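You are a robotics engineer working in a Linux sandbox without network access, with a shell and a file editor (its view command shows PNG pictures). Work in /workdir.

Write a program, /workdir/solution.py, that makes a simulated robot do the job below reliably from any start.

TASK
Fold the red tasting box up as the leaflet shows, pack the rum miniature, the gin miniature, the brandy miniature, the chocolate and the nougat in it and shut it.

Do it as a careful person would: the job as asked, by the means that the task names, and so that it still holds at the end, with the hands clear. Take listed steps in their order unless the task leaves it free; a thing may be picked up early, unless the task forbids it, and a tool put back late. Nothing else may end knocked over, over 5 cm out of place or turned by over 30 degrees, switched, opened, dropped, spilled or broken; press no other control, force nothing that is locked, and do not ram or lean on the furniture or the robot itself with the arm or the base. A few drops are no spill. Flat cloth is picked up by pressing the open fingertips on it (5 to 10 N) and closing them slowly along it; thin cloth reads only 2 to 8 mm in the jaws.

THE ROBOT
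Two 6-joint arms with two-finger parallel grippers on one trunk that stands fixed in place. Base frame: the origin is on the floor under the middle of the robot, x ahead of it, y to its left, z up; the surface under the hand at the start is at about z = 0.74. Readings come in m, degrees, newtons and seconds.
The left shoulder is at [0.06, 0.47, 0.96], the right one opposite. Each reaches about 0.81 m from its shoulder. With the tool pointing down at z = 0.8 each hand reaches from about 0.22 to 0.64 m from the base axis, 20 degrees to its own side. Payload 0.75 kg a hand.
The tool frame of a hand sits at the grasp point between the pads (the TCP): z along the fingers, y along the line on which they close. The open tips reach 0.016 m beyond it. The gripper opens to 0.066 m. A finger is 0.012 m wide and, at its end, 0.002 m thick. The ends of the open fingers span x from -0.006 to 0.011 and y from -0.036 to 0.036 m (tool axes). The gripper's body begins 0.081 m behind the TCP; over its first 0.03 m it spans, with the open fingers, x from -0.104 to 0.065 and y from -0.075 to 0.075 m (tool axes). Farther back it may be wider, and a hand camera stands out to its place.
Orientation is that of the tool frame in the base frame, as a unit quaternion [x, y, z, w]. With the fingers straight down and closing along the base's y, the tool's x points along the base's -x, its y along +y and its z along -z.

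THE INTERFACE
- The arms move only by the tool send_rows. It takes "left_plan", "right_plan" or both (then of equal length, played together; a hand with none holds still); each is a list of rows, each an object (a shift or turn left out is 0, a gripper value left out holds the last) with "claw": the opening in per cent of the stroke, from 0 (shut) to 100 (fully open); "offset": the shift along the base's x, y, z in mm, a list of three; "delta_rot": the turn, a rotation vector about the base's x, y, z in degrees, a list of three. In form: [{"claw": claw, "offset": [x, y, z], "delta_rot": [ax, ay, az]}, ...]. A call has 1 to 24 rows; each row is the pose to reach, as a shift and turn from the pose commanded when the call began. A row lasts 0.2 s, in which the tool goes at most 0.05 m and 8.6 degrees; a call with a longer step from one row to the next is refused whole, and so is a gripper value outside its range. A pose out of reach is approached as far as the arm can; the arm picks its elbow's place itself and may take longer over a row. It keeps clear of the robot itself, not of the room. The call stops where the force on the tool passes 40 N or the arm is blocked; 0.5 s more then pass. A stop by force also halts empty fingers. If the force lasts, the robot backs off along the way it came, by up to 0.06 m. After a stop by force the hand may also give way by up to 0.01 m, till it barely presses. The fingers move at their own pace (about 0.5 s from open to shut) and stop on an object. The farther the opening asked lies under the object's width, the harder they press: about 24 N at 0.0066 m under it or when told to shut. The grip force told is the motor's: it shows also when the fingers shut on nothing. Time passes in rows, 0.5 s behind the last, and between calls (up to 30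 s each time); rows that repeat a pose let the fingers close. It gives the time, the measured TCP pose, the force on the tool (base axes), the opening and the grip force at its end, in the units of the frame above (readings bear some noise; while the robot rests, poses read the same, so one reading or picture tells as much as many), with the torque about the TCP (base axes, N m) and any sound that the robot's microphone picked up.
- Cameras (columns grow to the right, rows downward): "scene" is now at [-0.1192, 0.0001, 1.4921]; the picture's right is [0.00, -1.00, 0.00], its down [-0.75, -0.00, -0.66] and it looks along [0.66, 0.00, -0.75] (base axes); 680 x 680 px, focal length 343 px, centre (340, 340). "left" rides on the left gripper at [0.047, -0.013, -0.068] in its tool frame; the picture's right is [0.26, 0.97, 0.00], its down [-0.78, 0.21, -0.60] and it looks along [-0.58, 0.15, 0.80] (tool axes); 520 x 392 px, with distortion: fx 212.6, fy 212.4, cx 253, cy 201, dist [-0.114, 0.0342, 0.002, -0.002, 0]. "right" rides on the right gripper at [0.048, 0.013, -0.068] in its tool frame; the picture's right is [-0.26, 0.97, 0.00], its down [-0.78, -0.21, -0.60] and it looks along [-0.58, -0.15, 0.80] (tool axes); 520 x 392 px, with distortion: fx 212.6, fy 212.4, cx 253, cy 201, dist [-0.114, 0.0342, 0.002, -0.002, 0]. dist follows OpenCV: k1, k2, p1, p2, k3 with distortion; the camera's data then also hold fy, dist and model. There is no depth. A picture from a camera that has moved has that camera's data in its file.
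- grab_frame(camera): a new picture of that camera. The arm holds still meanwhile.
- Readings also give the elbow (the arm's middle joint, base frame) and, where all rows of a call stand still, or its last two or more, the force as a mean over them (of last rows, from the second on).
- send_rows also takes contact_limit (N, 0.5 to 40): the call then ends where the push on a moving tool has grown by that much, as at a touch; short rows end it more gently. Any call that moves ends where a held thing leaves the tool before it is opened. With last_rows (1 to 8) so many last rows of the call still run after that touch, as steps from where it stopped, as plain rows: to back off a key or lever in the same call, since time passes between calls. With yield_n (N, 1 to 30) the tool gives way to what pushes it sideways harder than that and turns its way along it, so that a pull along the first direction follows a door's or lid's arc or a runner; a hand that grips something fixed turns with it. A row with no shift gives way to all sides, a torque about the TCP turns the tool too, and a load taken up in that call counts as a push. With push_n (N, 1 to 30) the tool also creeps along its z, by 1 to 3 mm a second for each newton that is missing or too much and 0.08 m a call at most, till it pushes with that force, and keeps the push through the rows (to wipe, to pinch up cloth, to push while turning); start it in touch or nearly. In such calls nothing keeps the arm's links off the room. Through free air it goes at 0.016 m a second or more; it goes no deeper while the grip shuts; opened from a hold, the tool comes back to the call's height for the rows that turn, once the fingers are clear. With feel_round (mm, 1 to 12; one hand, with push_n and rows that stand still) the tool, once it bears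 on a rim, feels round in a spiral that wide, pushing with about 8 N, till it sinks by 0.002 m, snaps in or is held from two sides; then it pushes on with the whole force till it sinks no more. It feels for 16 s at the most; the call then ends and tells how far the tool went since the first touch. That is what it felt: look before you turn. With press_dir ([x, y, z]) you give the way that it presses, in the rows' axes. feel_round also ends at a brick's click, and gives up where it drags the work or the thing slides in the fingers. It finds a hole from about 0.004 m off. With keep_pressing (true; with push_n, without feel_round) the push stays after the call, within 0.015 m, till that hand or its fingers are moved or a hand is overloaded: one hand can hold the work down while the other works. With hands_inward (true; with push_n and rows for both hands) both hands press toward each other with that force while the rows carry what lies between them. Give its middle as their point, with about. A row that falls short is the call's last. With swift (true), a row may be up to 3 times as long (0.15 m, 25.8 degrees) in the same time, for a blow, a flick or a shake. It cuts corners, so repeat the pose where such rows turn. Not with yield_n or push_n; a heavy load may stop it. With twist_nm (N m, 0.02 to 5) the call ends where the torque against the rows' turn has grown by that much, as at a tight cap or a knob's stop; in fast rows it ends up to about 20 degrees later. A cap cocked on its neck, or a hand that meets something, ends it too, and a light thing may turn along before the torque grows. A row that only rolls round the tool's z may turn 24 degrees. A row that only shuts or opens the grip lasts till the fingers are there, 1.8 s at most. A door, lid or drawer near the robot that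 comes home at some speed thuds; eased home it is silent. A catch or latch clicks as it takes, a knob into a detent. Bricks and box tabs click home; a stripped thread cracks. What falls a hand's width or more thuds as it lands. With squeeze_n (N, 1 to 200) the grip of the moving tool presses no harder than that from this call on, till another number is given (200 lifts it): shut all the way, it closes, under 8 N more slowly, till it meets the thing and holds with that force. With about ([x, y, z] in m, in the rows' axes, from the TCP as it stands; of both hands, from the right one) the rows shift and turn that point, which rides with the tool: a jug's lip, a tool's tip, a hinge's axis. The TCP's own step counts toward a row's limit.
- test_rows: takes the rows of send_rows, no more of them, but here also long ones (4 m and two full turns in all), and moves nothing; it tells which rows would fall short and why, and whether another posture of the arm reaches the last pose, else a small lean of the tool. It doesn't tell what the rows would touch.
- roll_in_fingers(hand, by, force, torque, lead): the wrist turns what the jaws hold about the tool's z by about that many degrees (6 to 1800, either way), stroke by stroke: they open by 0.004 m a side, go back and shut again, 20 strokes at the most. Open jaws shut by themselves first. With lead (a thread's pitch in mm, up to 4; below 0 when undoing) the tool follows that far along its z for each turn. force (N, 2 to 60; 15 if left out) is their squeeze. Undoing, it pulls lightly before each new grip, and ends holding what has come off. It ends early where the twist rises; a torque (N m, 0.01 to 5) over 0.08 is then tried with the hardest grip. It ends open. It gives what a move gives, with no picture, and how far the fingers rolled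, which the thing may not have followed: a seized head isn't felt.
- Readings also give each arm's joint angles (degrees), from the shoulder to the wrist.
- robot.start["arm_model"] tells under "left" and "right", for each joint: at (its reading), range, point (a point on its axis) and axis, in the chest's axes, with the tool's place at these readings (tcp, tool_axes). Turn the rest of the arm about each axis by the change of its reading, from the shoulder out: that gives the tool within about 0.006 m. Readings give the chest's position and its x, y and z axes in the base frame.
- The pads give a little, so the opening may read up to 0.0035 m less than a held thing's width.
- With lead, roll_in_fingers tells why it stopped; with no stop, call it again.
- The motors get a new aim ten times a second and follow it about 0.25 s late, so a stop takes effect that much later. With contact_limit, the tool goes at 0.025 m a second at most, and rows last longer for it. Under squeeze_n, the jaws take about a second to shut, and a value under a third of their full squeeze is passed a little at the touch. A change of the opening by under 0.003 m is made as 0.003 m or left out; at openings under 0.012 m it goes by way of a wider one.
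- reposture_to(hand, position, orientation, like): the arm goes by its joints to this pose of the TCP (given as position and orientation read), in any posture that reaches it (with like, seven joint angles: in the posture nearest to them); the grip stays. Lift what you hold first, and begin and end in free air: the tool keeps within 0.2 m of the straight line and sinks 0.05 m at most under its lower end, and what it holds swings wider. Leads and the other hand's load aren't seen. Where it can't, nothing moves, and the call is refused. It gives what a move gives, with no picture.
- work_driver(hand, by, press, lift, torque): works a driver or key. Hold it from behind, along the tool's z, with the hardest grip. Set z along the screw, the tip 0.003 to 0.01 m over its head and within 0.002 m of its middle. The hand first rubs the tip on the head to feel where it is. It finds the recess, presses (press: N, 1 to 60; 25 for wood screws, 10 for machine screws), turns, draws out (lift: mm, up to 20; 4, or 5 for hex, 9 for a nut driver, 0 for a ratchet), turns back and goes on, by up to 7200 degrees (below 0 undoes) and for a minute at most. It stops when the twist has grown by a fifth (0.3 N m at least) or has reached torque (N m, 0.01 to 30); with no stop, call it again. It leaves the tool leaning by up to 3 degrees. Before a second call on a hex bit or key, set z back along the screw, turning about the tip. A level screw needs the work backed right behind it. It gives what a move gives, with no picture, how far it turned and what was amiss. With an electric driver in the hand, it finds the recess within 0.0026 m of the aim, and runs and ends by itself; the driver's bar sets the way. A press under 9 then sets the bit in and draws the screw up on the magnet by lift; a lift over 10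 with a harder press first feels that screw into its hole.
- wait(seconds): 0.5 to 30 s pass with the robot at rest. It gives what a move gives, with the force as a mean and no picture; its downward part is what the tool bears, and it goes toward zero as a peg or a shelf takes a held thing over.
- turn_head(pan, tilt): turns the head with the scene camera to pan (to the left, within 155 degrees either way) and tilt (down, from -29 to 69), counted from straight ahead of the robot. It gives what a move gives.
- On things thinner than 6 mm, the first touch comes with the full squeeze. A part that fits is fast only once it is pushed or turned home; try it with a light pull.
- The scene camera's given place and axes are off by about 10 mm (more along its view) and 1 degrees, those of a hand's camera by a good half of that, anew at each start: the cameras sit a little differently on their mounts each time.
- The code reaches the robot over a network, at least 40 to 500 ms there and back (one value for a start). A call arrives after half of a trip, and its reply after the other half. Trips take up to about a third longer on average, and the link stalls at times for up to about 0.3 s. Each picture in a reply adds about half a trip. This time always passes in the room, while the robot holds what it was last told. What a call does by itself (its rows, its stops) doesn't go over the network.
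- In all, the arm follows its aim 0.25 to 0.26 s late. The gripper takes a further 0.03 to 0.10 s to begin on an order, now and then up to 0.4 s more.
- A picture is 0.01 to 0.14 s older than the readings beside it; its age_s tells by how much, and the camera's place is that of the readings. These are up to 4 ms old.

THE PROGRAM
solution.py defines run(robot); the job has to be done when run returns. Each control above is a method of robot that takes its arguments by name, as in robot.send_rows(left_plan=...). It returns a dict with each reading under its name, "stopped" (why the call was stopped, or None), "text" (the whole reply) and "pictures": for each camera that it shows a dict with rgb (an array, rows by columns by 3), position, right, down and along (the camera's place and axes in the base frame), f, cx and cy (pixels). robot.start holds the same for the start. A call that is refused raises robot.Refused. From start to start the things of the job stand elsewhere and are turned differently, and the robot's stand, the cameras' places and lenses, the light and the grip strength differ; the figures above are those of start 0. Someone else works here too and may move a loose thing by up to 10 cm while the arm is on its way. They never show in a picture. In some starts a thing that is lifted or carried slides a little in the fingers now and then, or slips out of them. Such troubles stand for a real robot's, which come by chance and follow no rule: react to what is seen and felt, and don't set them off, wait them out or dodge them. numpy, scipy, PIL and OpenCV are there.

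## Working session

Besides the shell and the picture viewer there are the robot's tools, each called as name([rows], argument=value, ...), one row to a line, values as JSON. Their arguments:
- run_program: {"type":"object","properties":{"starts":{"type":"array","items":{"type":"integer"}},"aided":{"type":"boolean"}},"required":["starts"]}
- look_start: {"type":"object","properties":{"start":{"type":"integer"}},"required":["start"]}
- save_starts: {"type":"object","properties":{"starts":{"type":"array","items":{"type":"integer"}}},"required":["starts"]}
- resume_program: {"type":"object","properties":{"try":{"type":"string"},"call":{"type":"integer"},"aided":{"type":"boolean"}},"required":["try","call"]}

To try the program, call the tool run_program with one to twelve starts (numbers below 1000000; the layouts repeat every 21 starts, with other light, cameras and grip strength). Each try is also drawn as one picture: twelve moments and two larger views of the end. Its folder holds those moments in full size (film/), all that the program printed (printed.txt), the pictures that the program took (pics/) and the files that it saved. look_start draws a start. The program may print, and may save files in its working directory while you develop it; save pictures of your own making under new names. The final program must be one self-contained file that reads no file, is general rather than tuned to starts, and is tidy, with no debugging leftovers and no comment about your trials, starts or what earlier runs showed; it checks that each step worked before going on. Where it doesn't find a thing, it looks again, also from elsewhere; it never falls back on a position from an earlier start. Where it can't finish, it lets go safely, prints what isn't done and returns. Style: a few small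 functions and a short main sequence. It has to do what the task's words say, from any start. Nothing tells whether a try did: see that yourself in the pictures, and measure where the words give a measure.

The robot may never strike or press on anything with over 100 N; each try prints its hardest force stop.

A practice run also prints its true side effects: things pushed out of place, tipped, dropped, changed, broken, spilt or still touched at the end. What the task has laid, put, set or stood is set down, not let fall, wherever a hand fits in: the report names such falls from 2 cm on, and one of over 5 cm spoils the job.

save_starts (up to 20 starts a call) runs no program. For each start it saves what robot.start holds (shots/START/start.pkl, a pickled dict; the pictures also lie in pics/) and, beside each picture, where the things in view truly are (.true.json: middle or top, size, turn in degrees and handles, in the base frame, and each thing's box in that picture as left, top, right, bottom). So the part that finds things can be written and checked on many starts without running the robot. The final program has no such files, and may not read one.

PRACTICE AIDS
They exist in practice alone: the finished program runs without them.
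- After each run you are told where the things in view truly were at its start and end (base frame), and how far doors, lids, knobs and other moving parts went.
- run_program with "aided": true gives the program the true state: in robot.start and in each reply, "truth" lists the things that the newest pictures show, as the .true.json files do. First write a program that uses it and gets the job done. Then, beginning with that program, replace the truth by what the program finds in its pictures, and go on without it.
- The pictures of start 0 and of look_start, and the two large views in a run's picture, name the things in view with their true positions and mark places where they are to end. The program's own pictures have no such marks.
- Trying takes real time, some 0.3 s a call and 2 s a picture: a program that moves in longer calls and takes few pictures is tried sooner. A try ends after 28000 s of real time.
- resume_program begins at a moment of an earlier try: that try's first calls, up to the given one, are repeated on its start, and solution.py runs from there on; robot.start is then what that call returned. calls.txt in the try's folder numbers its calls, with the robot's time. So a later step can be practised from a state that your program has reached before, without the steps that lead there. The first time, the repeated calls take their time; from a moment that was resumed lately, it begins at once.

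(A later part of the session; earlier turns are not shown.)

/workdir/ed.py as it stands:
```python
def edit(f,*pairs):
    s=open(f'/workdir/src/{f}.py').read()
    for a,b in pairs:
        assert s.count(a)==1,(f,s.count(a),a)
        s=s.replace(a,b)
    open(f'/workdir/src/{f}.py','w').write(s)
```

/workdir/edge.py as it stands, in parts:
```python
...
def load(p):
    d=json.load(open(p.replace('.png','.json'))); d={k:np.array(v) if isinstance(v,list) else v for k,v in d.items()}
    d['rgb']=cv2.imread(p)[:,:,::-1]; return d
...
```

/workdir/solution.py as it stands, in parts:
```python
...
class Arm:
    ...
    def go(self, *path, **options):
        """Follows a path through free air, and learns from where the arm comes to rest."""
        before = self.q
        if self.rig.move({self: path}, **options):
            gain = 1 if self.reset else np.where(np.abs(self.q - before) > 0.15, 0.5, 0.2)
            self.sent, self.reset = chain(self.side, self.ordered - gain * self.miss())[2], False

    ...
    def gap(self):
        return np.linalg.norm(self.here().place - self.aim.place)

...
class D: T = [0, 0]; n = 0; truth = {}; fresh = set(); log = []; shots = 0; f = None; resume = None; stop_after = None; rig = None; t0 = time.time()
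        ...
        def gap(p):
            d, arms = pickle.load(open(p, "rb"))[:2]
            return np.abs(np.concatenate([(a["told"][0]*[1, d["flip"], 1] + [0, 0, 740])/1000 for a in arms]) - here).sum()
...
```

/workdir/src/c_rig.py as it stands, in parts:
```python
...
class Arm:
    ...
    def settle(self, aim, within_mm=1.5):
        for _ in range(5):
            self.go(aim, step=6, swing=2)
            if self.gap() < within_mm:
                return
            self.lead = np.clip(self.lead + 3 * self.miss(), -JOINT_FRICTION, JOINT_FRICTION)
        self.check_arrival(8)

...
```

```bash
cd /workdir && cat > sx.py <<'E'
import pickle,glob,sys,numpy as np,cv2
np.set_printoptions(precision=2,suppress=True,linewidth=200)
fs=sorted(glob.glob(f'runs/{sys.argv[1]}_*/settle.pkl'))
im=np.full((220*len(fs),1440,3),255,np.uint8)
def px(i,c,x,y): return (int(c*360+240+100*x),int(i*220+80-100*y))
for i,f in enumerate(fs):
    d=pickle.load(open(f,'rb'))
    for arm in ('right','left'):
        g=np.array([[s[min(k,len(s)-1)][3] for k in range(4)] for a,_,s in d if a==arm])
        print(f.split('/')[1],arm,'rms',np.sqrt((g**2).mean(0)),'max',g.max(0))
    for c,j in enumerate((0,1,2,4)):
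        for x in np.arange(-2,1.1,.5): cv2.line(im,px(i,c,x,.7),px(i,c,x,-1.3),(0,0,0) if x==0 else (220,220,220))
        for y in np.arange(-1,.6,.5): cv2.line(im,px(i,c,-2.2,y),px(i,c,1,y),(0,0,0) if y==0 else (220,220,220))
        cv2.putText(im,f"{f.split('/')[1][9:]} J{j+1}",px(i,c,-2,.55),0,.5,(0,0,0))
        for arm,col in (('right',(0,0,255)),('left',(255,0,0))):
            for n,_,s in d:
                for a,b in zip(s,s[1:]):
                    if n==arm and abs(a[1][j])>0.12: cv2.circle(im,px(i,c,b[0][j]*np.sign(a[1][j]),b[1][j]*np.sign(a[1][j])),2,col,-1)
cv2.imwrite('v/a.png',im)
d=pickle.load(open(fs[0],'rb'))
for a,k,s in sorted(d,key=lambda e:-e[2][-1][3])[:3]:
    print(a,k)
    for r in s: print('  dc',r[0][:5],'dq',r[1][:5],'miss',r[2][:5],f'{r[3]:.1f}')
E
python3 sx.py 097
```

```text
097_start1006 right rms [2.86 2.54 1.86 2.32] max [5.63 9.06 4.82 5.61]
097_start1006 left rms [2.05 1.74 1.54 1.74] max [4.54 5.11 3.5  4.49]
097_start42 right rms [2.48 1.89 1.95 1.87] max [6.14 4.44 5.64 7.07]
097_start42 left rms [2.82 2.44 1.94 1.79] max [6.71 5.67 5.41 4.15]
097_start48 right rms [2.5  1.98 1.87 1.67] max [4.88 4.78 4.66 3.84]
097_start48 left rms [2.58 1.96 2.44 1.82] max [7.24 4.15 5.32 4.51]
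097_start57 right rms [2.62 2.39 2.14 2.  ] max [8.55 6.76 6.84 5.81]
097_start57 left rms [2.73 1.87 1.74 1.72] max [6.93 5.12 3.6  5.77]
right 3
  dc [ 0.06 -1.44  2.13  0.25 -1.48] dq [-0.    0.34 -0.02  0.   -0.68] miss [ 0.04  0.06  0.78  0.14 -0.36] 5.2
  dc [ 0.01  0.19  0.16  0.03 -0.18] dq [ 0.04  0.    0.32  0.   -0.32] miss [-0.    0.05  0.46  0.14 -0.04] 3.6
  dc [-0.    0.16  0.23  0.03 -0.02] dq [ 0.01  0.08  0.63  0.03 -0.46] miss [-0.02 -0.02 -0.18  0.11  0.43] 1.3
  dc [-0.05 -0.08 -0.61  0.02  0.37] dq [ 0.01 -0.08 -1.1   0.1   1.17] miss [-0.02  0.05  0.92  0.   -0.75] 5.6
left 4
  dc [ 0.85  2.51 -2.49 -0.34  1.09] dq [ 0.09  0.95 -1.86  0.1   0.5 ] miss [ 0.31  0.35 -0.5  -0.29  0.61] 2.7
  dc [ 0.06  0.17 -0.25 -0.06  0.31] dq [ 0.25  0.57 -1.1  -0.33  1.17] miss [ 0.06 -0.22  0.59  0.04 -0.56] 1.2
  dc [ 0.03 -0.78  1.1   0.13 -0.44] dq [ 0.03  0.04  0.68  0.22 -0.9 ] miss [ 0.03 -0.26 -0.08 -0.18  0.34] 2.8
  dc [ 0.01 -0.84 -0.28 -0.2   0.33] dq [-0.   -0.11  0.19 -0.08  0.73] miss [ 0.04 -0.16 -0.27 -0.1  -0.39] 4.5
right 0
  dc [-1.35 -3.4   6.34  0.37 -3.13] dq [-1.09 -2.64  5.59  0.74 -2.99] miss [ 0.1  -0.27  0.24 -0.28 -0.09] 1.4
  dc [ 0.36 -0.14  0.12 -0.3  -0.05] dq [-0.02 -0.21  0.31  0.01 -0.1 ] miss [ 0.12 -0.06 -0.07 -0.29  0.  ] 1.0
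  dc [ 0.11 -0.03 -0.25 -0.06  0.01] dq [ 0.06 -0.15  0.15 -0.38 -0.01] miss [ 0.07  0.09 -0.22  0.1   0.02] 1.3
  dc [ 0.01  0.32 -0.63  0.21  0.06] dq [ 0.07 -0.08 -0.61  0.21  0.22] miss [-0.    0.17  0.39 -0.11 -0.2 ] 4.2
```

View /workdir/v/a.png

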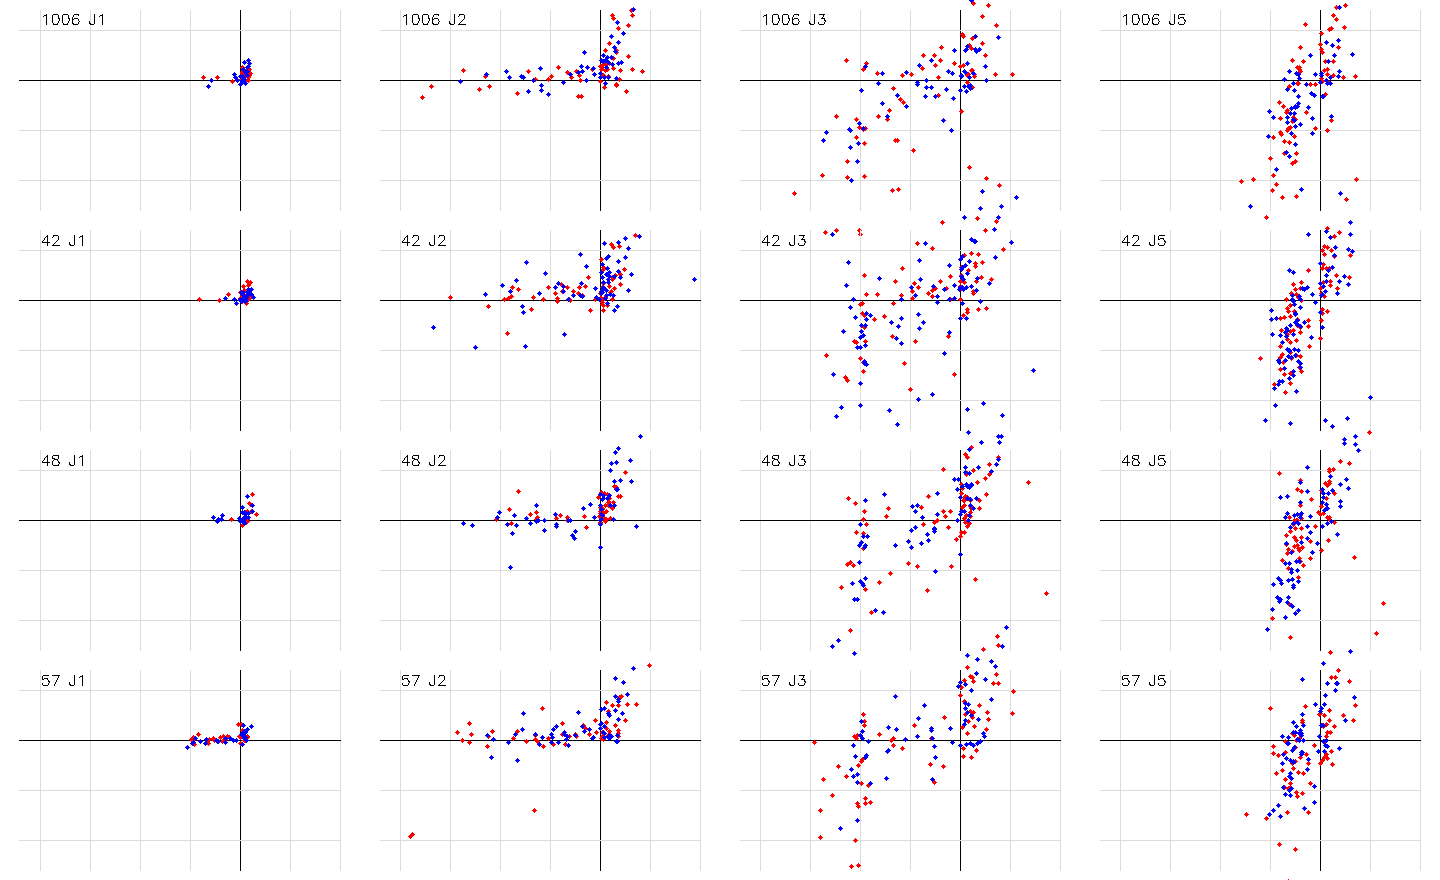

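```bash
cd /workdir && python3 - <<'E'
from ed import edit
edit('c_rig',('''        for _ in range(5):
            self.go(aim, step=6, swing=2)
            if self.gap() < within_mm:
                return
''','''        """Corrects a move till the hand rests near its aim, asking less the longer that takes."""
        for slack in (0, 0, 0, 0.5, 1.5, 2, 3, 4):
            self.go(aim, step=6, swing=2)
            if self.gap() < within_mm + slack:
                return
'''))
E
./mk final; diff old/solution_final_092.py solution.py; awk 'length>120' solution.py | wc -l; grep -n "open(\|pickle\|truth" solution.py; md5sum solution.py; cp solution.py old/solution_final_098.py; cp -r src old/src_098
```

```text
555c555
<         self.rig, self.name, self.part = rig, name, part
---
>         self.rig, self.name, self.part, self.lifted_from = rig, name, part, None
655c655,656
<         for _ in range(5):
---
>         """Corrects a move till the hand rests near its aim, asking less the longer that takes."""
>         for slack in (0, 0, 0, 0.5, 1.5, 2, 3, 4):
657c658
<             if self.gap() < within_mm:
---
>             if self.gap() < within_mm + slack:
1305a1307
>     arm.lifted_from = arm.aim
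1332a1335
>     arm.lifted_from = None
1356c1359
<     set_down(arm)
---
>     set_down(arm, clearance)
1361,1365c1364,1372
< def set_down(arm):
<     """Lowers what a hand still holds till it bears on something, and lets go."""
<     if arm.grip > 3 and arm.width > 20 and arm.aim.opening < 10:
<         with suppress(Halted):
<             arm.work(shifted(arm.here(), (18 - arm.here().place[2]) * UP), step=5, contact_limit=5)
---
> def set_down(arm, clearance):
>     """Lets go; an item that the hand still holds goes back to where it was lifted from and is lowered till it bears."""
>     source, arm.lifted_from = arm.lifted_from, None
>     if source and arm.width > 20:
>         with suppress(Failed):
>             arm.travel(shifted(source, 15 * UP), clearance + 22, step=20)
>         with suppress(Failed):
>             while arm.here().place[2] > source.place[2] + 1 and arm.gap() < 25:
>                 arm.work(shifted(arm.aim, -4 * UP), step=4)
1578c1585
<             set_down(arm)
---
>             set_down(arm, 170)
0
01dc96f9a809d8812b4ceebcf71fe1dd  solution.py
```

run_program(starts=[1011,1012,1013,1014,1015,1016,1017,1018,1019,1020,1021,1027])

```text
start 1011: the program ran to its end; ended at 1608 s after 743 calls; force stops 0; side effects: none; picture: runs/098_start1011/film.png
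truly, at the start (base frame, m): red tasting box middle [0.428, -0.013, 0.741], turned 26.0 degrees; rum miniature middle [0.328, -0.3, 0.75], turned 148.0 degrees; red tasting box inside top [0.427, -0.012, 0.743], turned 26.0 degrees; gin miniature middle [0.655, -0.208, 0.75], turned -54.0 degrees; brandy miniature middle [0.304, -0.435, 0.75], turned 155.0 degrees; chocolate middle [0.37, 0.347, 0.749], turned 138.0 degrees; nougat middle [0.421, 0.486, 0.749], turned 125.0 degrees; red tasting box lid middle [0.342, 0.163, 0.741], turned to -0.0 degrees (shut 90.0, open 0.0); red tasting box back wall middle [0.383, 0.077, 0.741], turned to -0.0 degrees (shut 90.0, open 0.0); red tasting box left lid wing middle [0.237, 0.115, 0.741], turned to 0.0 degrees (shut 90.0, open 0.0); red tasting box left back ear middle [0.271, 0.021, 0.741], turned to 0.0 degrees (shut 90.0, open 0.0); red tasting box lid flap middle [0.302, 0.245, 0.741], turned to 0.0 degrees (shut 90.0, open 0.0); red tasting box right lid wing middle [0.444, 0.216, 0.741], turned to 0.0 degrees (shut 90.0, open 0.0); red tasting box right back ear middle [0.496, 0.132, 0.741], turned to 0.0 degrees (shut 90.0, open 0.0); red tasting box left side middle [0.315, -0.069, 0.741], turned to 0.0 degrees (shut 90.0, open 0.0); red tasting box left front ear middle [0.36, -0.161, 0.741], turned to -0.0 degrees (shut 90.0, open 0.0)
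truly, at the end (base frame, m): red tasting box middle [0.382, 0.009, 0.741], turned 2.0 degrees; rum miniature middle [0.439, -0.003, 0.753], turned 2.0 degrees; red tasting box inside top [0.382, 0.011, 0.743], turned 2.0 degrees; gin miniature middle [0.331, -0.008, 0.753], turned 2.0 degrees; brandy miniature middle [0.386, -0.004, 0.753], turned 2.0 degrees; chocolate middle [0.43, 0.064, 0.752], turned 3.0 degrees; nougat middle [0.333, 0.06, 0.752], turned -177.0 degrees; red tasting box back wall middle [0.379, 0.085, 0.766], turned to 90.3 degrees (shut 90.0, open 0.0); red tasting box left back ear middle [0.305, 0.079, 0.766], turned to 89.8 degrees (shut 90.0, open 0.0); red tasting box wall top middle [0.385, -0.065, 0.789], turned to 91.7 degrees (shut 90.0, open 0.0); red tasting box front wall middle [0.386, -0.068, 0.766], turned to 89.4 degrees (shut 90.0, open 0.0); red tasting box right back ear middle [0.454, 0.085, 0.766], turned to 89.8 degrees (shut 90.0, open 0.0); red tasting box inner wall middle [0.385, -0.061, 0.766], turned to 87.5 degrees (shut 90.0, open 0.0); red tasting box lid flap middle [0.385, -0.057, 0.763], turned to 87.9 degrees (shut 90.0, open 0.0)
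truly, parts that move: red tasting box lid turns from 90 (shut) to 0 (open) degrees: -0 at the start, -1.1 to 92.4 on the way, 92.4 at the end; red tasting box back wall turns from 90 (shut) to 0 (open) degrees: -0 at the start, -2.4 to 90.5 on the way, 90.3 at the end; red tasting box left lid wing turns from 90 (shut) to 0 (open) degrees: 0 at the start, 0 to 137.5 on the way, 87.8 at the end; red tasting box left back ear turns from 90 (shut) to 0 (open) degrees: 0 at the start, -4.4 to 149.7 on the way, 89.8 at the end; red tasting box lid flap turns from 90 (shut) to 0 (open) degrees: 0 at the start, 0 to 137.2 on the way, 87.9 at the end; red tasting box right lid wing turns from 90 (shut) to 0 (open) degrees: 0 at the start, 0 to 139.7 on the way, 87.8 at the end; red tasting box right back ear turns from 90 (shut) to 0 (open) degrees: 0 at the start, -9.2 to 150 on the way, 89.8 at the end; red tasting box left side turns from 90 (shut) to 0 (open) degrees: 0 at the start, 0 to 137.5 on the way, 89.7 at the end
The box is folded, packed and shut.

start 1012: the program ran to its end; ended at 1609 s after 762 calls; force stops 0; side effects: none; picture: runs/098_start1012/film.png
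truly, at the start (base frame, m): red tasting box middle [0.442, -0.085, 0.741], turned -10.0 degrees; rum miniature middle [0.293, -0.326, 0.75], turned -163.0 degrees; red tasting box inside top [0.442, -0.084, 0.743], turned -10.0 degrees; gin miniature middle [0.56, -0.417, 0.75], turned -96.0 degrees; brandy miniature middle [0.441, -0.435, 0.75], turned 119.0 degrees; chocolate middle [0.312, 0.145, 0.749], turned -113.0 degrees; nougat middle [0.491, 0.36, 0.749], turned -136.0 degrees; red tasting box inner wall middle [0.415, -0.238, 0.741], turned to -0.0 degrees (shut 90.0, open 0.0); red tasting box wall top middle [0.42, -0.212, 0.741], turned to -0.0 degrees (shut 90.0, open 0.0); red tasting box front wall middle [0.425, -0.185, 0.741], turned to -0.0 degrees (shut 90.0, open 0.0); red tasting box left front ear middle [0.301, -0.165, 0.741], turned to -0.0 degrees (shut 90.0, open 0.0); red tasting box left back ear middle [0.336, 0.035, 0.741], turned to 0.0 degrees (shut 90.0, open 0.0); red tasting box left lid wing middle [0.363, 0.131, 0.741], turned to 0.0 degrees (shut 90.0, open 0.0); red tasting box left side middle [0.318, -0.064, 0.741], turned to 0.0 degrees (shut 90.0, open 0.0); red tasting box right front ear middle [0.548, -0.208, 0.741], turned to -0.0 degrees (shut 90.0, open 0.0); red tasting box back wall middle [0.46, 0.014, 0.741], turned to -0.0 degrees (shut 90.0, open 0.0)
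truly, at the end (base frame, m): red tasting box middle [0.386, 0.013, 0.741], turned 0.0 degrees; rum miniature middle [0.442, 0.0, 0.753], turned 0.0 degrees; red tasting box inside top [0.386, 0.015, 0.743], turned 0.0 degrees; gin miniature middle [0.332, 0.001, 0.753], turned 0.0 degrees; brandy miniature middle [0.387, -0.003, 0.753], turned 0.0 degrees; chocolate middle [0.433, 0.067, 0.752], turned 179.0 degrees; nougat middle [0.338, 0.067, 0.752], turned 1.0 degrees; red tasting box left back ear middle [0.311, 0.086, 0.766], turned to 89.8 degrees (shut 90.0, open 0.0); red tasting box back wall middle [0.386, 0.09, 0.766], turned to 90.3 degrees (shut 90.0, open 0.0); red tasting box wall top middle [0.387, -0.06, 0.79], turned to 89.2 degrees (shut 90.0, open 0.0); red tasting box front wall middle [0.387, -0.063, 0.766], turned to 89.4 degrees (shut 90.0, open 0.0); red tasting box right back ear middle [0.46, 0.087, 0.766], turned to 89.8 degrees (shut 90.0, open 0.0); red tasting box inner wall middle [0.387, -0.056, 0.766], turned to 89.9 degrees (shut 90.0, open 0.0)
truly, parts that move: red tasting box inner wall turns from 90 (shut) to 0 (open) degrees: -0 at the start, -0 to 133.3 on the way, 89.9 at the end; red tasting box wall top turns from 90 (shut) to 0 (open) degrees: -0 at the start, -1 to 91 on the way, 89.2 at the end; red tasting box front wall turns from 90 (shut) to 0 (open) degrees: -0 at the start, -1.9 to 90.6 on the way, 89.4 at the end; red tasting box left front ear turns from 90 (shut) to 0 (open) degrees: -0 at the start, -3.7 to 149.9 on the way, 89.6 at the end; red tasting box left back ear turns from 90 (shut) to 0 (open) degrees: 0 at the start, -3.8 to 149.7 on the way, 89.8 at the end; red tasting box left lid wing turns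 from 90 (shut) to 0 (open) degrees: 0 at the start, 0 to 136.8 on the way, 87.8 at the end; red tasting box left side turns from 90 (shut) to 0 (open) degrees: 0 at the start, 0 to 137.1 on the way, 89.2 at the end; red tasting box right front ear turns from 90 (shut) to 0 (open) degrees: -0 at the start, -7.6 to 149 on the way, 89.6 at the end
The box is folded, packed and shut.

start 1013: the program ran to its end; ended at 1779 s after 889 calls; force stops 0; side effects: none; picture: runs/098_start1013/film.png
truly, at the start (base frame, m): red tasting box middle [0.446, -0.106, 0.741], turned 9.0 degrees; rum miniature middle [0.483, -0.345, 0.75], turned 98.0 degrees; red tasting box inside top [0.446, -0.104, 0.743], turned 9.0 degrees; gin miniature middle [0.356, -0.429, 0.75], turned -160.0 degrees; brandy miniature middle [0.618, -0.385, 0.75], turned -114.0 degrees; chocolate middle [0.573, 0.247, 0.749], turned 85.0 degrees; nougat middle [0.369, 0.284, 0.749], turned 143.0 degrees; red tasting box left lid wing middle [0.301, 0.072, 0.741], turned to 0.0 degrees (shut 90.0, open 0.0); red tasting box lid middle [0.415, 0.088, 0.741], turned to 0.0 degrees (shut 90.0, open 0.0); red tasting box left back ear middle [0.306, -0.027, 0.741], turned to 0.0 degrees (shut 90.0, open 0.0); red tasting box back wall middle [0.43, -0.006, 0.741], turned to -0.0 degrees (shut 90.0, open 0.0); red tasting box inner wall middle [0.471, -0.259, 0.741], turned to -0.0 degrees (shut 90.0, open 0.0); red tasting box wall top middle [0.467, -0.232, 0.741], turned to -0.0 degrees (shut 90.0, open 0.0); red tasting box lid flap middle [0.4, 0.178, 0.741], turned to 0.0 degrees (shut 90.0, open 0.0); red tasting box left front ear middle [0.339, -0.227, 0.741],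 turned to -0.0 degrees (shut 90.0, open 0.0); red tasting box front wall middle [0.462, -0.205, 0.741], turned to -0.0 degrees (shut 90.0, open 0.0)
truly, at the end (base frame, m): red tasting box middle [0.393, 0.004, 0.741], turned 2.0 degrees; rum miniature middle [0.449, -0.006, 0.753], turned 2.0 degrees; red tasting box inside top [0.393, 0.006, 0.743], turned 2.0 degrees; gin miniature middle [0.339, -0.01, 0.753], turned 1.0 degrees; brandy miniature middle [0.396, -0.01, 0.753], turned 1.0 degrees; chocolate middle [0.435, 0.059, 0.752], turned -179.0 degrees; nougat middle [0.346, 0.056, 0.752], turned -177.0 degrees; red tasting box back wall middle [0.39, 0.081, 0.766], turned to 89.8 degrees (shut 90.0, open 0.0); red tasting box left back ear middle [0.316, 0.076, 0.766], turned to 89.6 degrees (shut 90.0, open 0.0); red tasting box wall top middle [0.395, -0.069, 0.789], turned to 92.0 degrees (shut 90.0, open 0.0); red tasting box front wall middle [0.395, -0.072, 0.766], turned to 89.4 degrees (shut 90.0, open 0.0); red tasting box right back ear middle [0.465, 0.08, 0.766], turned to 89.6 degrees (shut 90.0, open 0.0); red tasting box inner wall middle [0.395, -0.065, 0.766], turned to 87.2 degrees (shut 90.0, open 0.0)
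truly, parts that move: red tasting box left lid wing turns from 90 (shut) to 0 (open) degrees: 0 at the start, 0 to 135.7 on the way, 87.8 at the end; red tasting box lid turns from 90 (shut) to 0 (open) degrees: 0 at the start, -1.8 to 92.9 on the way, 92.9 at the end; red tasting box left back ear turns from 90 (shut) to 0 (open) degrees: 0 at the start, -4.5 to 149.5 on the way, 89.6 at the end; red tasting box back wall turns from 90 (shut) to 0 (open) degrees: -0 at the start, -2 to 90.5 on the way, 89.8 at the end; red tasting box inner wall turns from 90 (shut) to 0 (open) degrees: -0 at the start, -0 to 129.7 on the way, 87.2 at the end; red tasting box wall top turns from 90 (shut) to 0 (open) degrees: -0 at the start, -1 to 93.8 on the way, 92 at the end; red tasting box lid flap turns from 90 (shut) to 0 (open) degrees: 0 at the start, 0 to 137.7 on the way, 87.2 at the end; red tasting box left front ear turns from 90 (shut) to 0 (open) degrees: -0 at the start, -4.3 to 149.9 on the way, 89.6 at the end
The box is folded, packed and shut.

start 1014: the program ran to its end; ended at 1597 s after 814 calls; force stops 0; side effects: none; picture: runs/098_start1014/film.png
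truly, at the start (base frame, m): red tasting box middle [0.426, 0.089, 0.741], turned -173.0 degrees; rum miniature middle [0.426, -0.34, 0.75], turned 172.0 degrees; red tasting box inside top [0.426, 0.087, 0.743], turned -173.0 degrees; gin miniature middle [0.563, -0.296, 0.75], turned 135.0 degrees; brandy miniature middle [0.327, -0.238, 0.75], turned 126.0 degrees; chocolate middle [0.34, 0.385, 0.749], turned 107.0 degrees; nougat middle [0.463, 0.353, 0.749], turned -152.0 degrees; red tasting box right lid wing middle [0.334, -0.123, 0.741], turned to 0.0 degrees (shut 90.0, open 0.0); red tasting box right back ear middle [0.313, -0.025, 0.741], turned to 0.0 degrees (shut 90.0, open 0.0); red tasting box lid middle [0.448, -0.106, 0.741], turned to 0.0 degrees (shut 90.0, open 0.0); red tasting box lid flap middle [0.459, -0.197, 0.741], turned to 0.0 degrees (shut 90.0, open 0.0); red tasting box right side middle [0.301, 0.074, 0.741], turned to 0.0 degrees (shut 90.0, open 0.0); red tasting box right front ear middle [0.289, 0.176, 0.741], turned to -0.0 degrees (shut 90.0, open 0.0); red tasting box back wall middle [0.437, -0.012, 0.741], turned to -0.0 degrees (shut 90.0, open 0.0); red tasting box front wall middle [0.414, 0.189, 0.741], turned to -0.0 degrees (shut 90.0, open 0.0); red tasting box wall top middle [0.411, 0.216, 0.741], turned to -0.0 degrees (shut 90.0, open 0.0)
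truly, at the end (base frame, m): red tasting box middle [0.385, -0.01, 0.741], turned 178.0 degrees; rum miniature middle [0.441, 0.004, 0.753], turned 179.0 degrees; red tasting box inside top [0.385, -0.012, 0.743], turned 178.0 degrees; gin miniature middle [0.33, 0.006, 0.753], turned 179.0 degrees; brandy miniature middle [0.384, 0.003, 0.753], turned 179.0 degrees; chocolate middle [0.431, -0.065, 0.752], turned -1.0 degrees; nougat middle [0.332, -0.062, 0.752], turned -3.0 degrees; red tasting box back wall middle [0.383, -0.087, 0.766], turned to 89.7 degrees (shut 90.0, open 0.0); red tasting box right back ear middle [0.308, -0.081, 0.766], turned to 89.6 degrees (shut 90.0, open 0.0); red tasting box wall top middle [0.387, 0.063, 0.789], turned to 92.0 degrees (shut 90.0, open 0.0); red tasting box front wall middle [0.387, 0.067, 0.766], turned to 89.4 degrees (shut 90.0, open 0.0); red tasting box inner wall middle [0.387, 0.059, 0.766], turned to 87.1 degrees (shut 90.0, open 0.0)
truly, parts that move: red tasting box right lid wing turns from 90 (shut) to 0 (open) degrees: 0 at the start, 0 to 137.5 on the way, 87.8 at the end; red tasting box right back ear turns from 90 (shut) to 0 (open) degrees: 0 at the start, -4.1 to 149.3 on the way, 89.6 at the end; red tasting box lid turns from 90 (shut) to 0 (open) degrees: 0 at the start, -1.3 to 93.2 on the way, 93 at the end; red tasting box lid flap turns from 90 (shut) to 0 (open) degrees: 0 at the start, 0 to 137.7 on the way, 87.2 at the end; red tasting box right side turns from 90 (shut) to 0 (open) degrees: 0 at the start, 0 to 137.3 on the way, 89.7 at the end; red tasting box right front ear turns from 90 (shut) to 0 (open) degrees: -0 at the start, -4 to 149.8 on the way, 89.6 at the end; red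 tasting box back wall turns from 90 (shut) to 0 (open) degrees: -0 at the start, -1.6 to 90.5 on the way, 89.7 at the end; red tasting box front wall turns from 90 (shut) to 0 (open) degrees: -0 at the start, -1.5 to 90.6 on the way, 89.4 at the end
The box is folded, packed and shut.

start 1015: the program ran to its end; ended at 1493 s after 761 calls; force stops 0; side effects: none; picture: runs/098_start1015/film.png
truly, at the start (base frame, m): red tasting box middle [0.452, -0.078, 0.741], turned 33.0 degrees; rum miniature middle [0.375, -0.397, 0.75], turned 150.0 degrees; red tasting box inside top [0.451, -0.077, 0.743], turned 33.0 degrees; gin miniature middle [0.593, -0.382, 0.75], turned -75.0 degrees; brandy miniature middle [0.502, -0.48, 0.75], turned -93.0 degrees; chocolate middle [0.421, 0.341, 0.749], turned 3.0 degrees; nougat middle [0.542, 0.3, 0.749], turned -89.0 degrees; red tasting box lid middle [0.344, 0.086, 0.741], turned to -0.0 degrees (shut 90.0, open 0.0); red tasting box lid flap middle [0.294, 0.162, 0.741], turned to 0.0 degrees (shut 90.0, open 0.0); red tasting box back wall middle [0.396, 0.006, 0.741], turned to -0.0 degrees (shut 90.0, open 0.0); red tasting box left front ear middle [0.403, -0.233, 0.741], turned to -0.0 degrees (shut 90.0, open 0.0); red tasting box right lid wing middle [0.438, 0.152, 0.741], turned to 0.0 degrees (shut 90.0, open 0.0); red tasting box left lid wing middle [0.246, 0.025, 0.741], turned to 0.0 degrees (shut 90.0, open 0.0); red tasting box right back ear middle [0.501, 0.074, 0.741], turned to 0.0 degrees (shut 90.0, open 0.0); red tasting box left back ear middle [0.292, -0.064, 0.741], turned to 0.0 degrees (shut 90.0, open 0.0); red tasting box left side middle [0.347, -0.147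, 0.741], turned to 0.0 degrees (shut 90.0, open 0.0)
truly, at the end (base frame, m): red tasting box middle [0.392, 0.005, 0.741], turned 2.0 degrees; rum miniature middle [0.447, -0.005, 0.753], turned 3.0 degrees; red tasting box inside top [0.392, 0.006, 0.743], turned 2.0 degrees; gin miniature middle [0.339, -0.011, 0.753], turned 1.0 degrees; brandy miniature middle [0.394, -0.009, 0.753], turned 2.0 degrees; chocolate middle [0.434, 0.06, 0.752], turned 1.0 degrees; nougat middle [0.344, 0.056, 0.752], turned 2.0 degrees; red tasting box back wall middle [0.389, 0.081, 0.766], turned to 90.0 degrees (shut 90.0, open 0.0); red tasting box wall top middle [0.395, -0.069, 0.789], turned to 91.9 degrees (shut 90.0, open 0.0); red tasting box left back ear middle [0.314, 0.075, 0.765], turned to 89.6 degrees (shut 90.0, open 0.0); red tasting box front wall middle [0.395, -0.072, 0.766], turned to 89.4 degrees (shut 90.0, open 0.0); red tasting box right back ear middle [0.463, 0.081, 0.766], turned to 89.6 degrees (shut 90.0, open 0.0); red tasting box inner wall middle [0.395, -0.065, 0.766], turned to 87.2 degrees (shut 90.0, open 0.0)
truly, parts that move: red tasting box lid turns from 90 (shut) to 0 (open) degrees: -0 at the start, -1.6 to 92.6 on the way, 92.6 at the end; red tasting box lid flap turns from 90 (shut) to 0 (open) degrees: 0 at the start, 0 to 137.5 on the way, 87.5 at the end; red tasting box back wall turns from 90 (shut) to 0 (open) degrees: -0 at the start, -2.7 to 90.5 on the way, 90 at the end; red tasting box left front ear turns from 90 (shut) to 0 (open) degrees: -0 at the start, -3.8 to 149.8 on the way, 89.6 at the end; red tasting box right lid wing turns from 90 (shut) to 0 (open) degrees: 0 at the start, 0 to 139.3 on the way,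 87.8 at the end; red tasting box left lid wing turns from 90 (shut) to 0 (open) degrees: 0 at the start, 0 to 137.5 on the way, 87.8 at the end; red tasting box right back ear turns from 90 (shut) to 0 (open) degrees: 0 at the start, -6.8 to 150.6 on the way, 89.6 at the end; red tasting box left back ear turns from 90 (shut) to 0 (open) degrees: 0 at the start, -4 to 150.5 on the way, 89.6 at the end
The box is folded, packed and shut.

start 1016: the program ran to its end; ended at 1807 s after 839 calls; force stops 0; side effects: none; picture: runs/098_start1016/film.png
truly, at the start (base frame, m): red tasting box middle [0.461, -0.058, 0.741], turned 7.0 degrees; rum miniature middle [0.403, -0.472, 0.75], turned -166.0 degrees; red tasting box inside top [0.46, -0.056, 0.743], turned 7.0 degrees; gin miniature middle [0.594, -0.274, 0.75], turned -63.0 degrees; brandy miniature middle [0.32, -0.268, 0.75], turned 177.0 degrees; chocolate middle [0.566, 0.335, 0.749], turned 4.0 degrees; nougat middle [0.46, 0.41, 0.749], turned 108.0 degrees; red tasting box left lid wing middle [0.322, 0.126, 0.741], turned to 0.0 degrees (shut 90.0, open 0.0); red tasting box left back ear middle [0.324, 0.026, 0.741], turned to 0.0 degrees (shut 90.0, open 0.0); red tasting box lid middle [0.437, 0.137, 0.741], turned to 0.0 degrees (shut 90.0, open 0.0); red tasting box back wall middle [0.449, 0.042, 0.741], turned to -0.0 degrees (shut 90.0, open 0.0); red tasting box left side middle [0.336, -0.073, 0.741], turned to 0.0 degrees (shut 90.0, open 0.0); red tasting box lid flap middle [0.426, 0.227, 0.741], turned to 0.0 degrees (shut 90.0, open 0.0); red tasting box left front ear middle [0.348, -0.175, 0.741], turned to -0.0 degrees (shut 90.0, open 0.0); red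 tasting box right lid wing middle [0.551, 0.154, 0.741], turned to 0.0 degrees (shut 90.0, open 0.0); red tasting box right back ear middle [0.573, 0.057, 0.741], turned to 0.0 degrees (shut 90.0, open 0.0)
truly, at the end (base frame, m): red tasting box middle [0.391, 0.006, 0.741], turned -1.0 degrees; rum miniature middle [0.446, -0.006, 0.753], turned -1.0 degrees; gin miniature middle [0.337, -0.007, 0.753], turned -3.0 degrees; brandy miniature middle [0.391, -0.009, 0.753], turned -1.0 degrees; chocolate middle [0.442, 0.059, 0.752], turned -1.0 degrees; nougat middle [0.346, 0.061, 0.752], turned -180.0 degrees; red tasting box wall top middle [0.391, -0.067, 0.79], turned to 90.5 degrees (shut 90.0, open 0.0); red tasting box left back ear middle [0.318, 0.081, 0.766], turned to 89.6 degrees (shut 90.0, open 0.0); red tasting box back wall middle [0.392, 0.083, 0.766], turned to 89.6 degrees (shut 90.0, open 0.0); red tasting box front wall middle [0.391, -0.07, 0.766], turned to 89.4 degrees (shut 90.0, open 0.0); red tasting box inner wall middle [0.391, -0.063, 0.766], turned to 88.7 degrees (shut 90.0, open 0.0); red tasting box right back ear middle [0.467, 0.079, 0.766], turned to 89.6 degrees (shut 90.0, open 0.0)
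truly, parts that move: red tasting box left lid wing turns from 90 (shut) to 0 (open) degrees: 0 at the start, 0 to 137.1 on the way, 87.8 at the end; red tasting box left back ear turns from 90 (shut) to 0 (open) degrees: 0 at the start, -4.4 to 150 on the way, 89.6 at the end; red tasting box lid turns from 90 (shut) to 0 (open) degrees: 0 at the start, -0.2 to 93 on the way, 93 at the end; red tasting box back wall turns from 90 (shut) to 0 (open) degrees: -0 at the start, -1.9 to 90.5 on the way, 89.6 at the end; red tasting box left side turns from 90 (shut) to 0 (open) degrees: 0 at the start, 0 to 137.5 on the way, 89.4 at the end; red tasting box lid flap turns from 90 (shut) to 0 (open) degrees: 0 at the start, 0 to 137.3 on the way, 87.1 at the end; red tasting box left front ear turns from 90 (shut) to 0 (open) degrees: -0 at the start, -4.2 to 149.9 on the way, 89.6 at the end; red tasting box right lid wing turns from 90 (shut) to 0 (open) degrees: 0 at the start, 0 to 142 on the way, 87.8 at the end
The box is folded, packed and shut.

start 1017: the program ran to its end; ended at 1764 s after 817 calls; force stops 0; side effects: none; picture: runs/098_start1017/film.png
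truly, at the start (base frame, m): red tasting box middle [0.33, -0.185, 0.741], turned 17.0 degrees; rum miniature middle [0.291, -0.429, 0.75], turned 5.0 degrees; red tasting box inside top [0.33, -0.183, 0.743], turned 17.0 degrees; gin miniature middle [0.514, -0.401, 0.75], turned -101.0 degrees; brandy miniature middle [0.279, -0.581, 0.75], turned -58.0 degrees; chocolate middle [0.246, 0.242, 0.749], turned 32.0 degrees; nougat middle [0.466, 0.258, 0.749], turned 96.0 degrees; red tasting box lid middle [0.274, 0.003, 0.741], turned to -0.0 degrees (shut 90.0, open 0.0); red tasting box back wall middle [0.301, -0.088, 0.741], turned to -0.0 degrees (shut 90.0, open 0.0); red tasting box lid flap middle [0.248, 0.091, 0.741], turned to 0.0 degrees (shut 90.0, open 0.0); red tasting box right lid wing middle [0.384, 0.039, 0.741], turned to 0.0 degrees (shut 90.0, open 0.0); red tasting box left lid wing middle [0.163, -0.027, 0.741], turned to 0.0 degrees (shut 90.0, open 0.0); red tasting box right back ear middle [0.422, -0.053, 0.741], turned to 0.0 degrees (shut 90.0, open 0.0); red tasting box right side middle [0.451, -0.149, 0.741], turned to 0.0 degrees (shut 90.0, open 0.0); red tasting box left side middle [0.21, -0.221, 0.741], turned to 0.0 degrees (shut 90.0, open 0.0); red tasting box inner wall middle [0.375, -0.333, 0.741], turned to -0.0 degrees (shut 90.0, open 0.0)
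truly, at the end (base frame, m): red tasting box middle [0.388, 0.006, 0.741], turned 0.0 degrees; rum miniature middle [0.444, -0.006, 0.753], turned 0.0 degrees; red tasting box inside top [0.388, 0.008, 0.743], turned 0.0 degrees; gin miniature middle [0.333, -0.009, 0.753], turned 0.0 degrees; brandy miniature middle [0.388, -0.01, 0.753], turned 0.0 degrees; chocolate middle [0.435, 0.059, 0.752], turned 180.0 degrees; nougat middle [0.34, 0.06, 0.752], turned -180.0 degrees; red tasting box left back ear middle [0.313, 0.079, 0.766], turned to 89.6 degrees (shut 90.0, open 0.0); red tasting box back wall middle [0.388, 0.083, 0.766], turned to 89.5 degrees (shut 90.0, open 0.0); red tasting box wall top middle [0.388, -0.068, 0.789], turned to 91.8 degrees (shut 90.0, open 0.0); red tasting box right back ear middle [0.463, 0.079, 0.766], turned to 89.6 degrees (shut 90.0, open 0.0); red tasting box front wall middle [0.388, -0.071, 0.766], turned to 89.4 degrees (shut 90.0, open 0.0); red tasting box inner wall middle [0.388, -0.064, 0.766], turned to 87.4 degrees (shut 90.0, open 0.0)
truly, parts that move: red tasting box lid turns from 90 (shut) to 0 (open) degrees: -0 at the start, -0 to 93.1 on the way, 93.1 at the end; red tasting box back wall turns from 90 (shut) to 0 (open) degrees: -0 at the start, -2.1 to 90.5 on the way, 89.5 at the end; red tasting box lid flap turns from 90 (shut) to 0 (open) degrees: 0 at the start, 0 to 138.2 on the way, 86.9 at the end; red tasting box right lid wing turns from 90 (shut) to 0 (open) degrees: 0 at the start, 0 to 138.8 on the way, 87.8 at the end; red tasting box left lid wing turns from 90 (shut) to 0 (open) degrees: 0 at the start, 0 to 137 on the way, 87.8 at the end; red tasting box right back ear turns from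 90 (shut) to 0 (open) degrees: 0 at the start, -7.3 to 150.5 on the way, 89.6 at the end; red tasting box right side turns from 90 (shut) to 0 (open) degrees: 0 at the start, 0 to 139.5 on the way, 89.5 at the end; red tasting box left side turns from 90 (shut) to 0 (open) degrees: 0 at the start, 0 to 137.4 on the way, 89.6 at the end
The box is folded, packed and shut.

start 1018: the program ran to its end; ended at 1497 s after 780 calls; force stops 0; side effects: none; picture: runs/098_start1018/film.png
truly, at the start (base frame, m): red tasting box middle [0.33, -0.012, 0.741], turned 25.0 degrees; rum miniature middle [0.278, -0.242, 0.75], turned -102.0 degrees; red tasting box inside top [0.329, -0.011, 0.743], turned 25.0 degrees; gin miniature middle [0.437, -0.333, 0.75], turned -48.0 degrees; brandy miniature middle [0.246, -0.389, 0.75], turned 156.0 degrees; chocolate middle [0.367, 0.34, 0.749], turned 111.0 degrees; nougat middle [0.496, 0.434, 0.749], turned 41.0 degrees; red tasting box right back ear middle [0.401, 0.132, 0.741], turned to 0.0 degrees (shut 90.0, open 0.0); red tasting box right lid wing middle [0.35, 0.217, 0.741], turned to 0.0 degrees (shut 90.0, open 0.0); red tasting box back wall middle [0.287, 0.079, 0.741], turned to -0.0 degrees (shut 90.0, open 0.0); red tasting box lid middle [0.247, 0.165, 0.741], turned to -0.0 degrees (shut 90.0, open 0.0); red tasting box right side middle [0.444, 0.041, 0.741], turned to 0.0 degrees (shut 90.0, open 0.0); red tasting box inner wall middle [0.396, -0.153, 0.741], turned to -0.0 degrees (shut 90.0, open 0.0); red tasting box wall top middle [0.384, -0.128, 0.741], turned to -0.0 degrees (shut 90.0, open 0.0); tasting box leaflet middle [0.626, 0.074, 0.873], turned -87.0 degrees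; red tasting box front wall middle [0.373, -0.104, 0.741], turned to -0.0 degrees (shut 90.0, open 0.0)
truly, at the end (base frame, m): red tasting box middle [0.39, 0.002, 0.741], turned 3.0 degrees; rum miniature middle [0.446, -0.007, 0.753], turned 3.0 degrees; gin miniature middle [0.338, -0.013, 0.753], turned 1.0 degrees; brandy miniature middle [0.393, -0.014, 0.753], turned 3.0 degrees; chocolate middle [0.435, 0.058, 0.752], turned -177.0 degrees; nougat middle [0.344, 0.053, 0.752], turned 4.0 degrees; red tasting box wall top middle [0.394, -0.071, 0.789], turned to 92.4 degrees (shut 90.0, open 0.0); red tasting box back wall middle [0.386, 0.079, 0.766], turned to 89.7 degrees (shut 90.0, open 0.0); red tasting box left back ear middle [0.311, 0.072, 0.766], turned to 89.6 degrees (shut 90.0, open 0.0); red tasting box front wall middle [0.394, -0.075, 0.766], turned to 89.4 degrees (shut 90.0, open 0.0); red tasting box inner wall middle [0.394, -0.067, 0.766], turned to 86.7 degrees (shut 90.0, open 0.0); red tasting box right back ear middle [0.461, 0.079, 0.766], turned to 89.6 degrees (shut 90.0, open 0.0)
truly, parts that move: red tasting box right back ear turns from 90 (shut) to 0 (open) degrees: 0 at the start, -7.6 to 150.1 on the way, 89.6 at the end; red tasting box right lid wing turns from 90 (shut) to 0 (open) degrees: 0 at the start, 0 to 141 on the way, 87.8 at the end; red tasting box back wall turns from 90 (shut) to 0 (open) degrees: -0 at the start, -1.4 to 90.5 on the way, 89.7 at the end; red tasting box lid turns from 90 (shut) to 0 (open) degrees: -0 at the start, -0.4 to 92.9 on the way, 92.9 at the end; red tasting box right side turns from 90 (shut) to 0 (open) degrees: 0 at the start, 0 to 139.6 on the way, 89.6 at the end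; red tasting box inner wall turns from 90 (shut) to 0 (open) degrees: -0 at the start, -0 to 131.2 on the way, 86.7 at the end; red tasting box wall top turns from 90 (shut) to 0 (open) degrees: -0 at the start, -1 to 93.8 on the way, 92.4 at the end; red tasting box front wall turns from 90 (shut) to 0 (open) degrees: -0 at the start, -1.7 to 90.6 on the way, 89.4 at the end
The box is folded, packed and shut.

start 1019: the program ran to its end; ended at 1660 s after 800 calls; force stops 0; side effects: none; picture: runs/098_start1019/film.png
truly, at the start (base frame, m): red tasting box middle [0.367, -0.079, 0.741], turned 10.0 degrees; rum miniature middle [0.306, -0.328, 0.75], turned -7.0 degrees; red tasting box inside top [0.367, -0.078, 0.743], turned 10.0 degrees; gin miniature middle [0.379, -0.48, 0.75], turned -165.0 degrees; brandy miniature middle [0.652, -0.219, 0.75], turned -85.0 degrees; chocolate middle [0.321, 0.316, 0.749], turned -39.0 degrees; nougat middle [0.526, 0.458, 0.749], turned 14.0 degrees; red tasting box left front ear middle [0.262, -0.203, 0.741], turned to -0.0 degrees (shut 90.0, open 0.0); red tasting box front wall middle [0.385, -0.178, 0.741], turned to -0.0 degrees (shut 90.0, open 0.0); red tasting box left side middle [0.244, -0.102, 0.741], turned to 0.0 degrees (shut 90.0, open 0.0); red tasting box lid middle [0.332, 0.114, 0.741], turned to 0.0 degrees (shut 90.0, open 0.0); red tasting box wall top middle [0.39, -0.205, 0.741], turned to -0.0 degrees (shut 90.0, open 0.0); red tasting box left lid wing middle [0.218, 0.096, 0.741], turned to 0.0 degrees (shut 90.0, open 0.0); red tasting box inner wall middle [0.395, -0.232, 0.741], turned to -0.0 degrees (shut 90.0, open 0.0); red tasting box back wall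 middle [0.349, 0.02, 0.741], turned to -0.0 degrees (shut 90.0, open 0.0); red tasting box left back ear middle [0.226, -0.003, 0.741], turned to 0.0 degrees (shut 90.0, open 0.0)
truly, at the end (base frame, m): red tasting box middle [0.387, 0.006, 0.741], turned 2.0 degrees; rum miniature middle [0.443, -0.005, 0.753], turned 2.0 degrees; gin miniature middle [0.334, -0.008, 0.753], turned 0.0 degrees; brandy miniature middle [0.389, -0.007, 0.753], turned 1.0 degrees; chocolate middle [0.433, 0.06, 0.752], turned -179.0 degrees; nougat middle [0.339, 0.058, 0.752], turned 2.0 degrees; red tasting box back wall middle [0.385, 0.083, 0.766], turned to 89.9 degrees (shut 90.0, open 0.0); red tasting box left back ear middle [0.311, 0.077, 0.766], turned to 89.6 degrees (shut 90.0, open 0.0); red tasting box wall top middle [0.39, -0.067, 0.789], turned to 90.7 degrees (shut 90.0, open 0.0); red tasting box front wall middle [0.39, -0.071, 0.766], turned to 89.4 degrees (shut 90.0, open 0.0); red tasting box right back ear middle [0.46, 0.081, 0.766], turned to 89.6 degrees (shut 90.0, open 0.0); red tasting box inner wall middle [0.389, -0.064, 0.766], turned to 88.5 degrees (shut 90.0, open 0.0)
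truly, parts that move: red tasting box left front ear turns from 90 (shut) to 0 (open) degrees: -0 at the start, -3.7 to 149.6 on the way, 89.6 at the end; red tasting box front wall turns from 90 (shut) to 0 (open) degrees: -0 at the start, -1.7 to 90.6 on the way, 89.4 at the end; red tasting box left side turns from 90 (shut) to 0 (open) degrees: 0 at the start, 0 to 137.1 on the way, 89.8 at the end; red tasting box lid turns from 90 (shut) to 0 (open) degrees: 0 at the start, -1.5 to 92.8 on the way, 92.8 at the end; red tasting box wall top turns from 90 (shut) to 0 (open) degrees: -0 at the start, -1 to 92.4 on the way, 90.7 at the end; red tasting box left lid wing turns from 90 (shut) to 0 (open) degrees: 0 at the start, 0 to 138.2 on the way, 87.8 at the end; red tasting box inner wall turns from 90 (shut) to 0 (open) degrees: -0 at the start, -0 to 132.2 on the way, 88.5 at the end; red tasting box back wall turns from 90 (shut) to 0 (open) degrees: -0 at the start, -2.3 to 90.5 on the way, 89.9 at the end
The box is folded, packed and shut.

start 1020: the program ran to its end; ended at 1605 s after 785 calls; force stops 0; side effects: none; picture: runs/098_start1020/film.png
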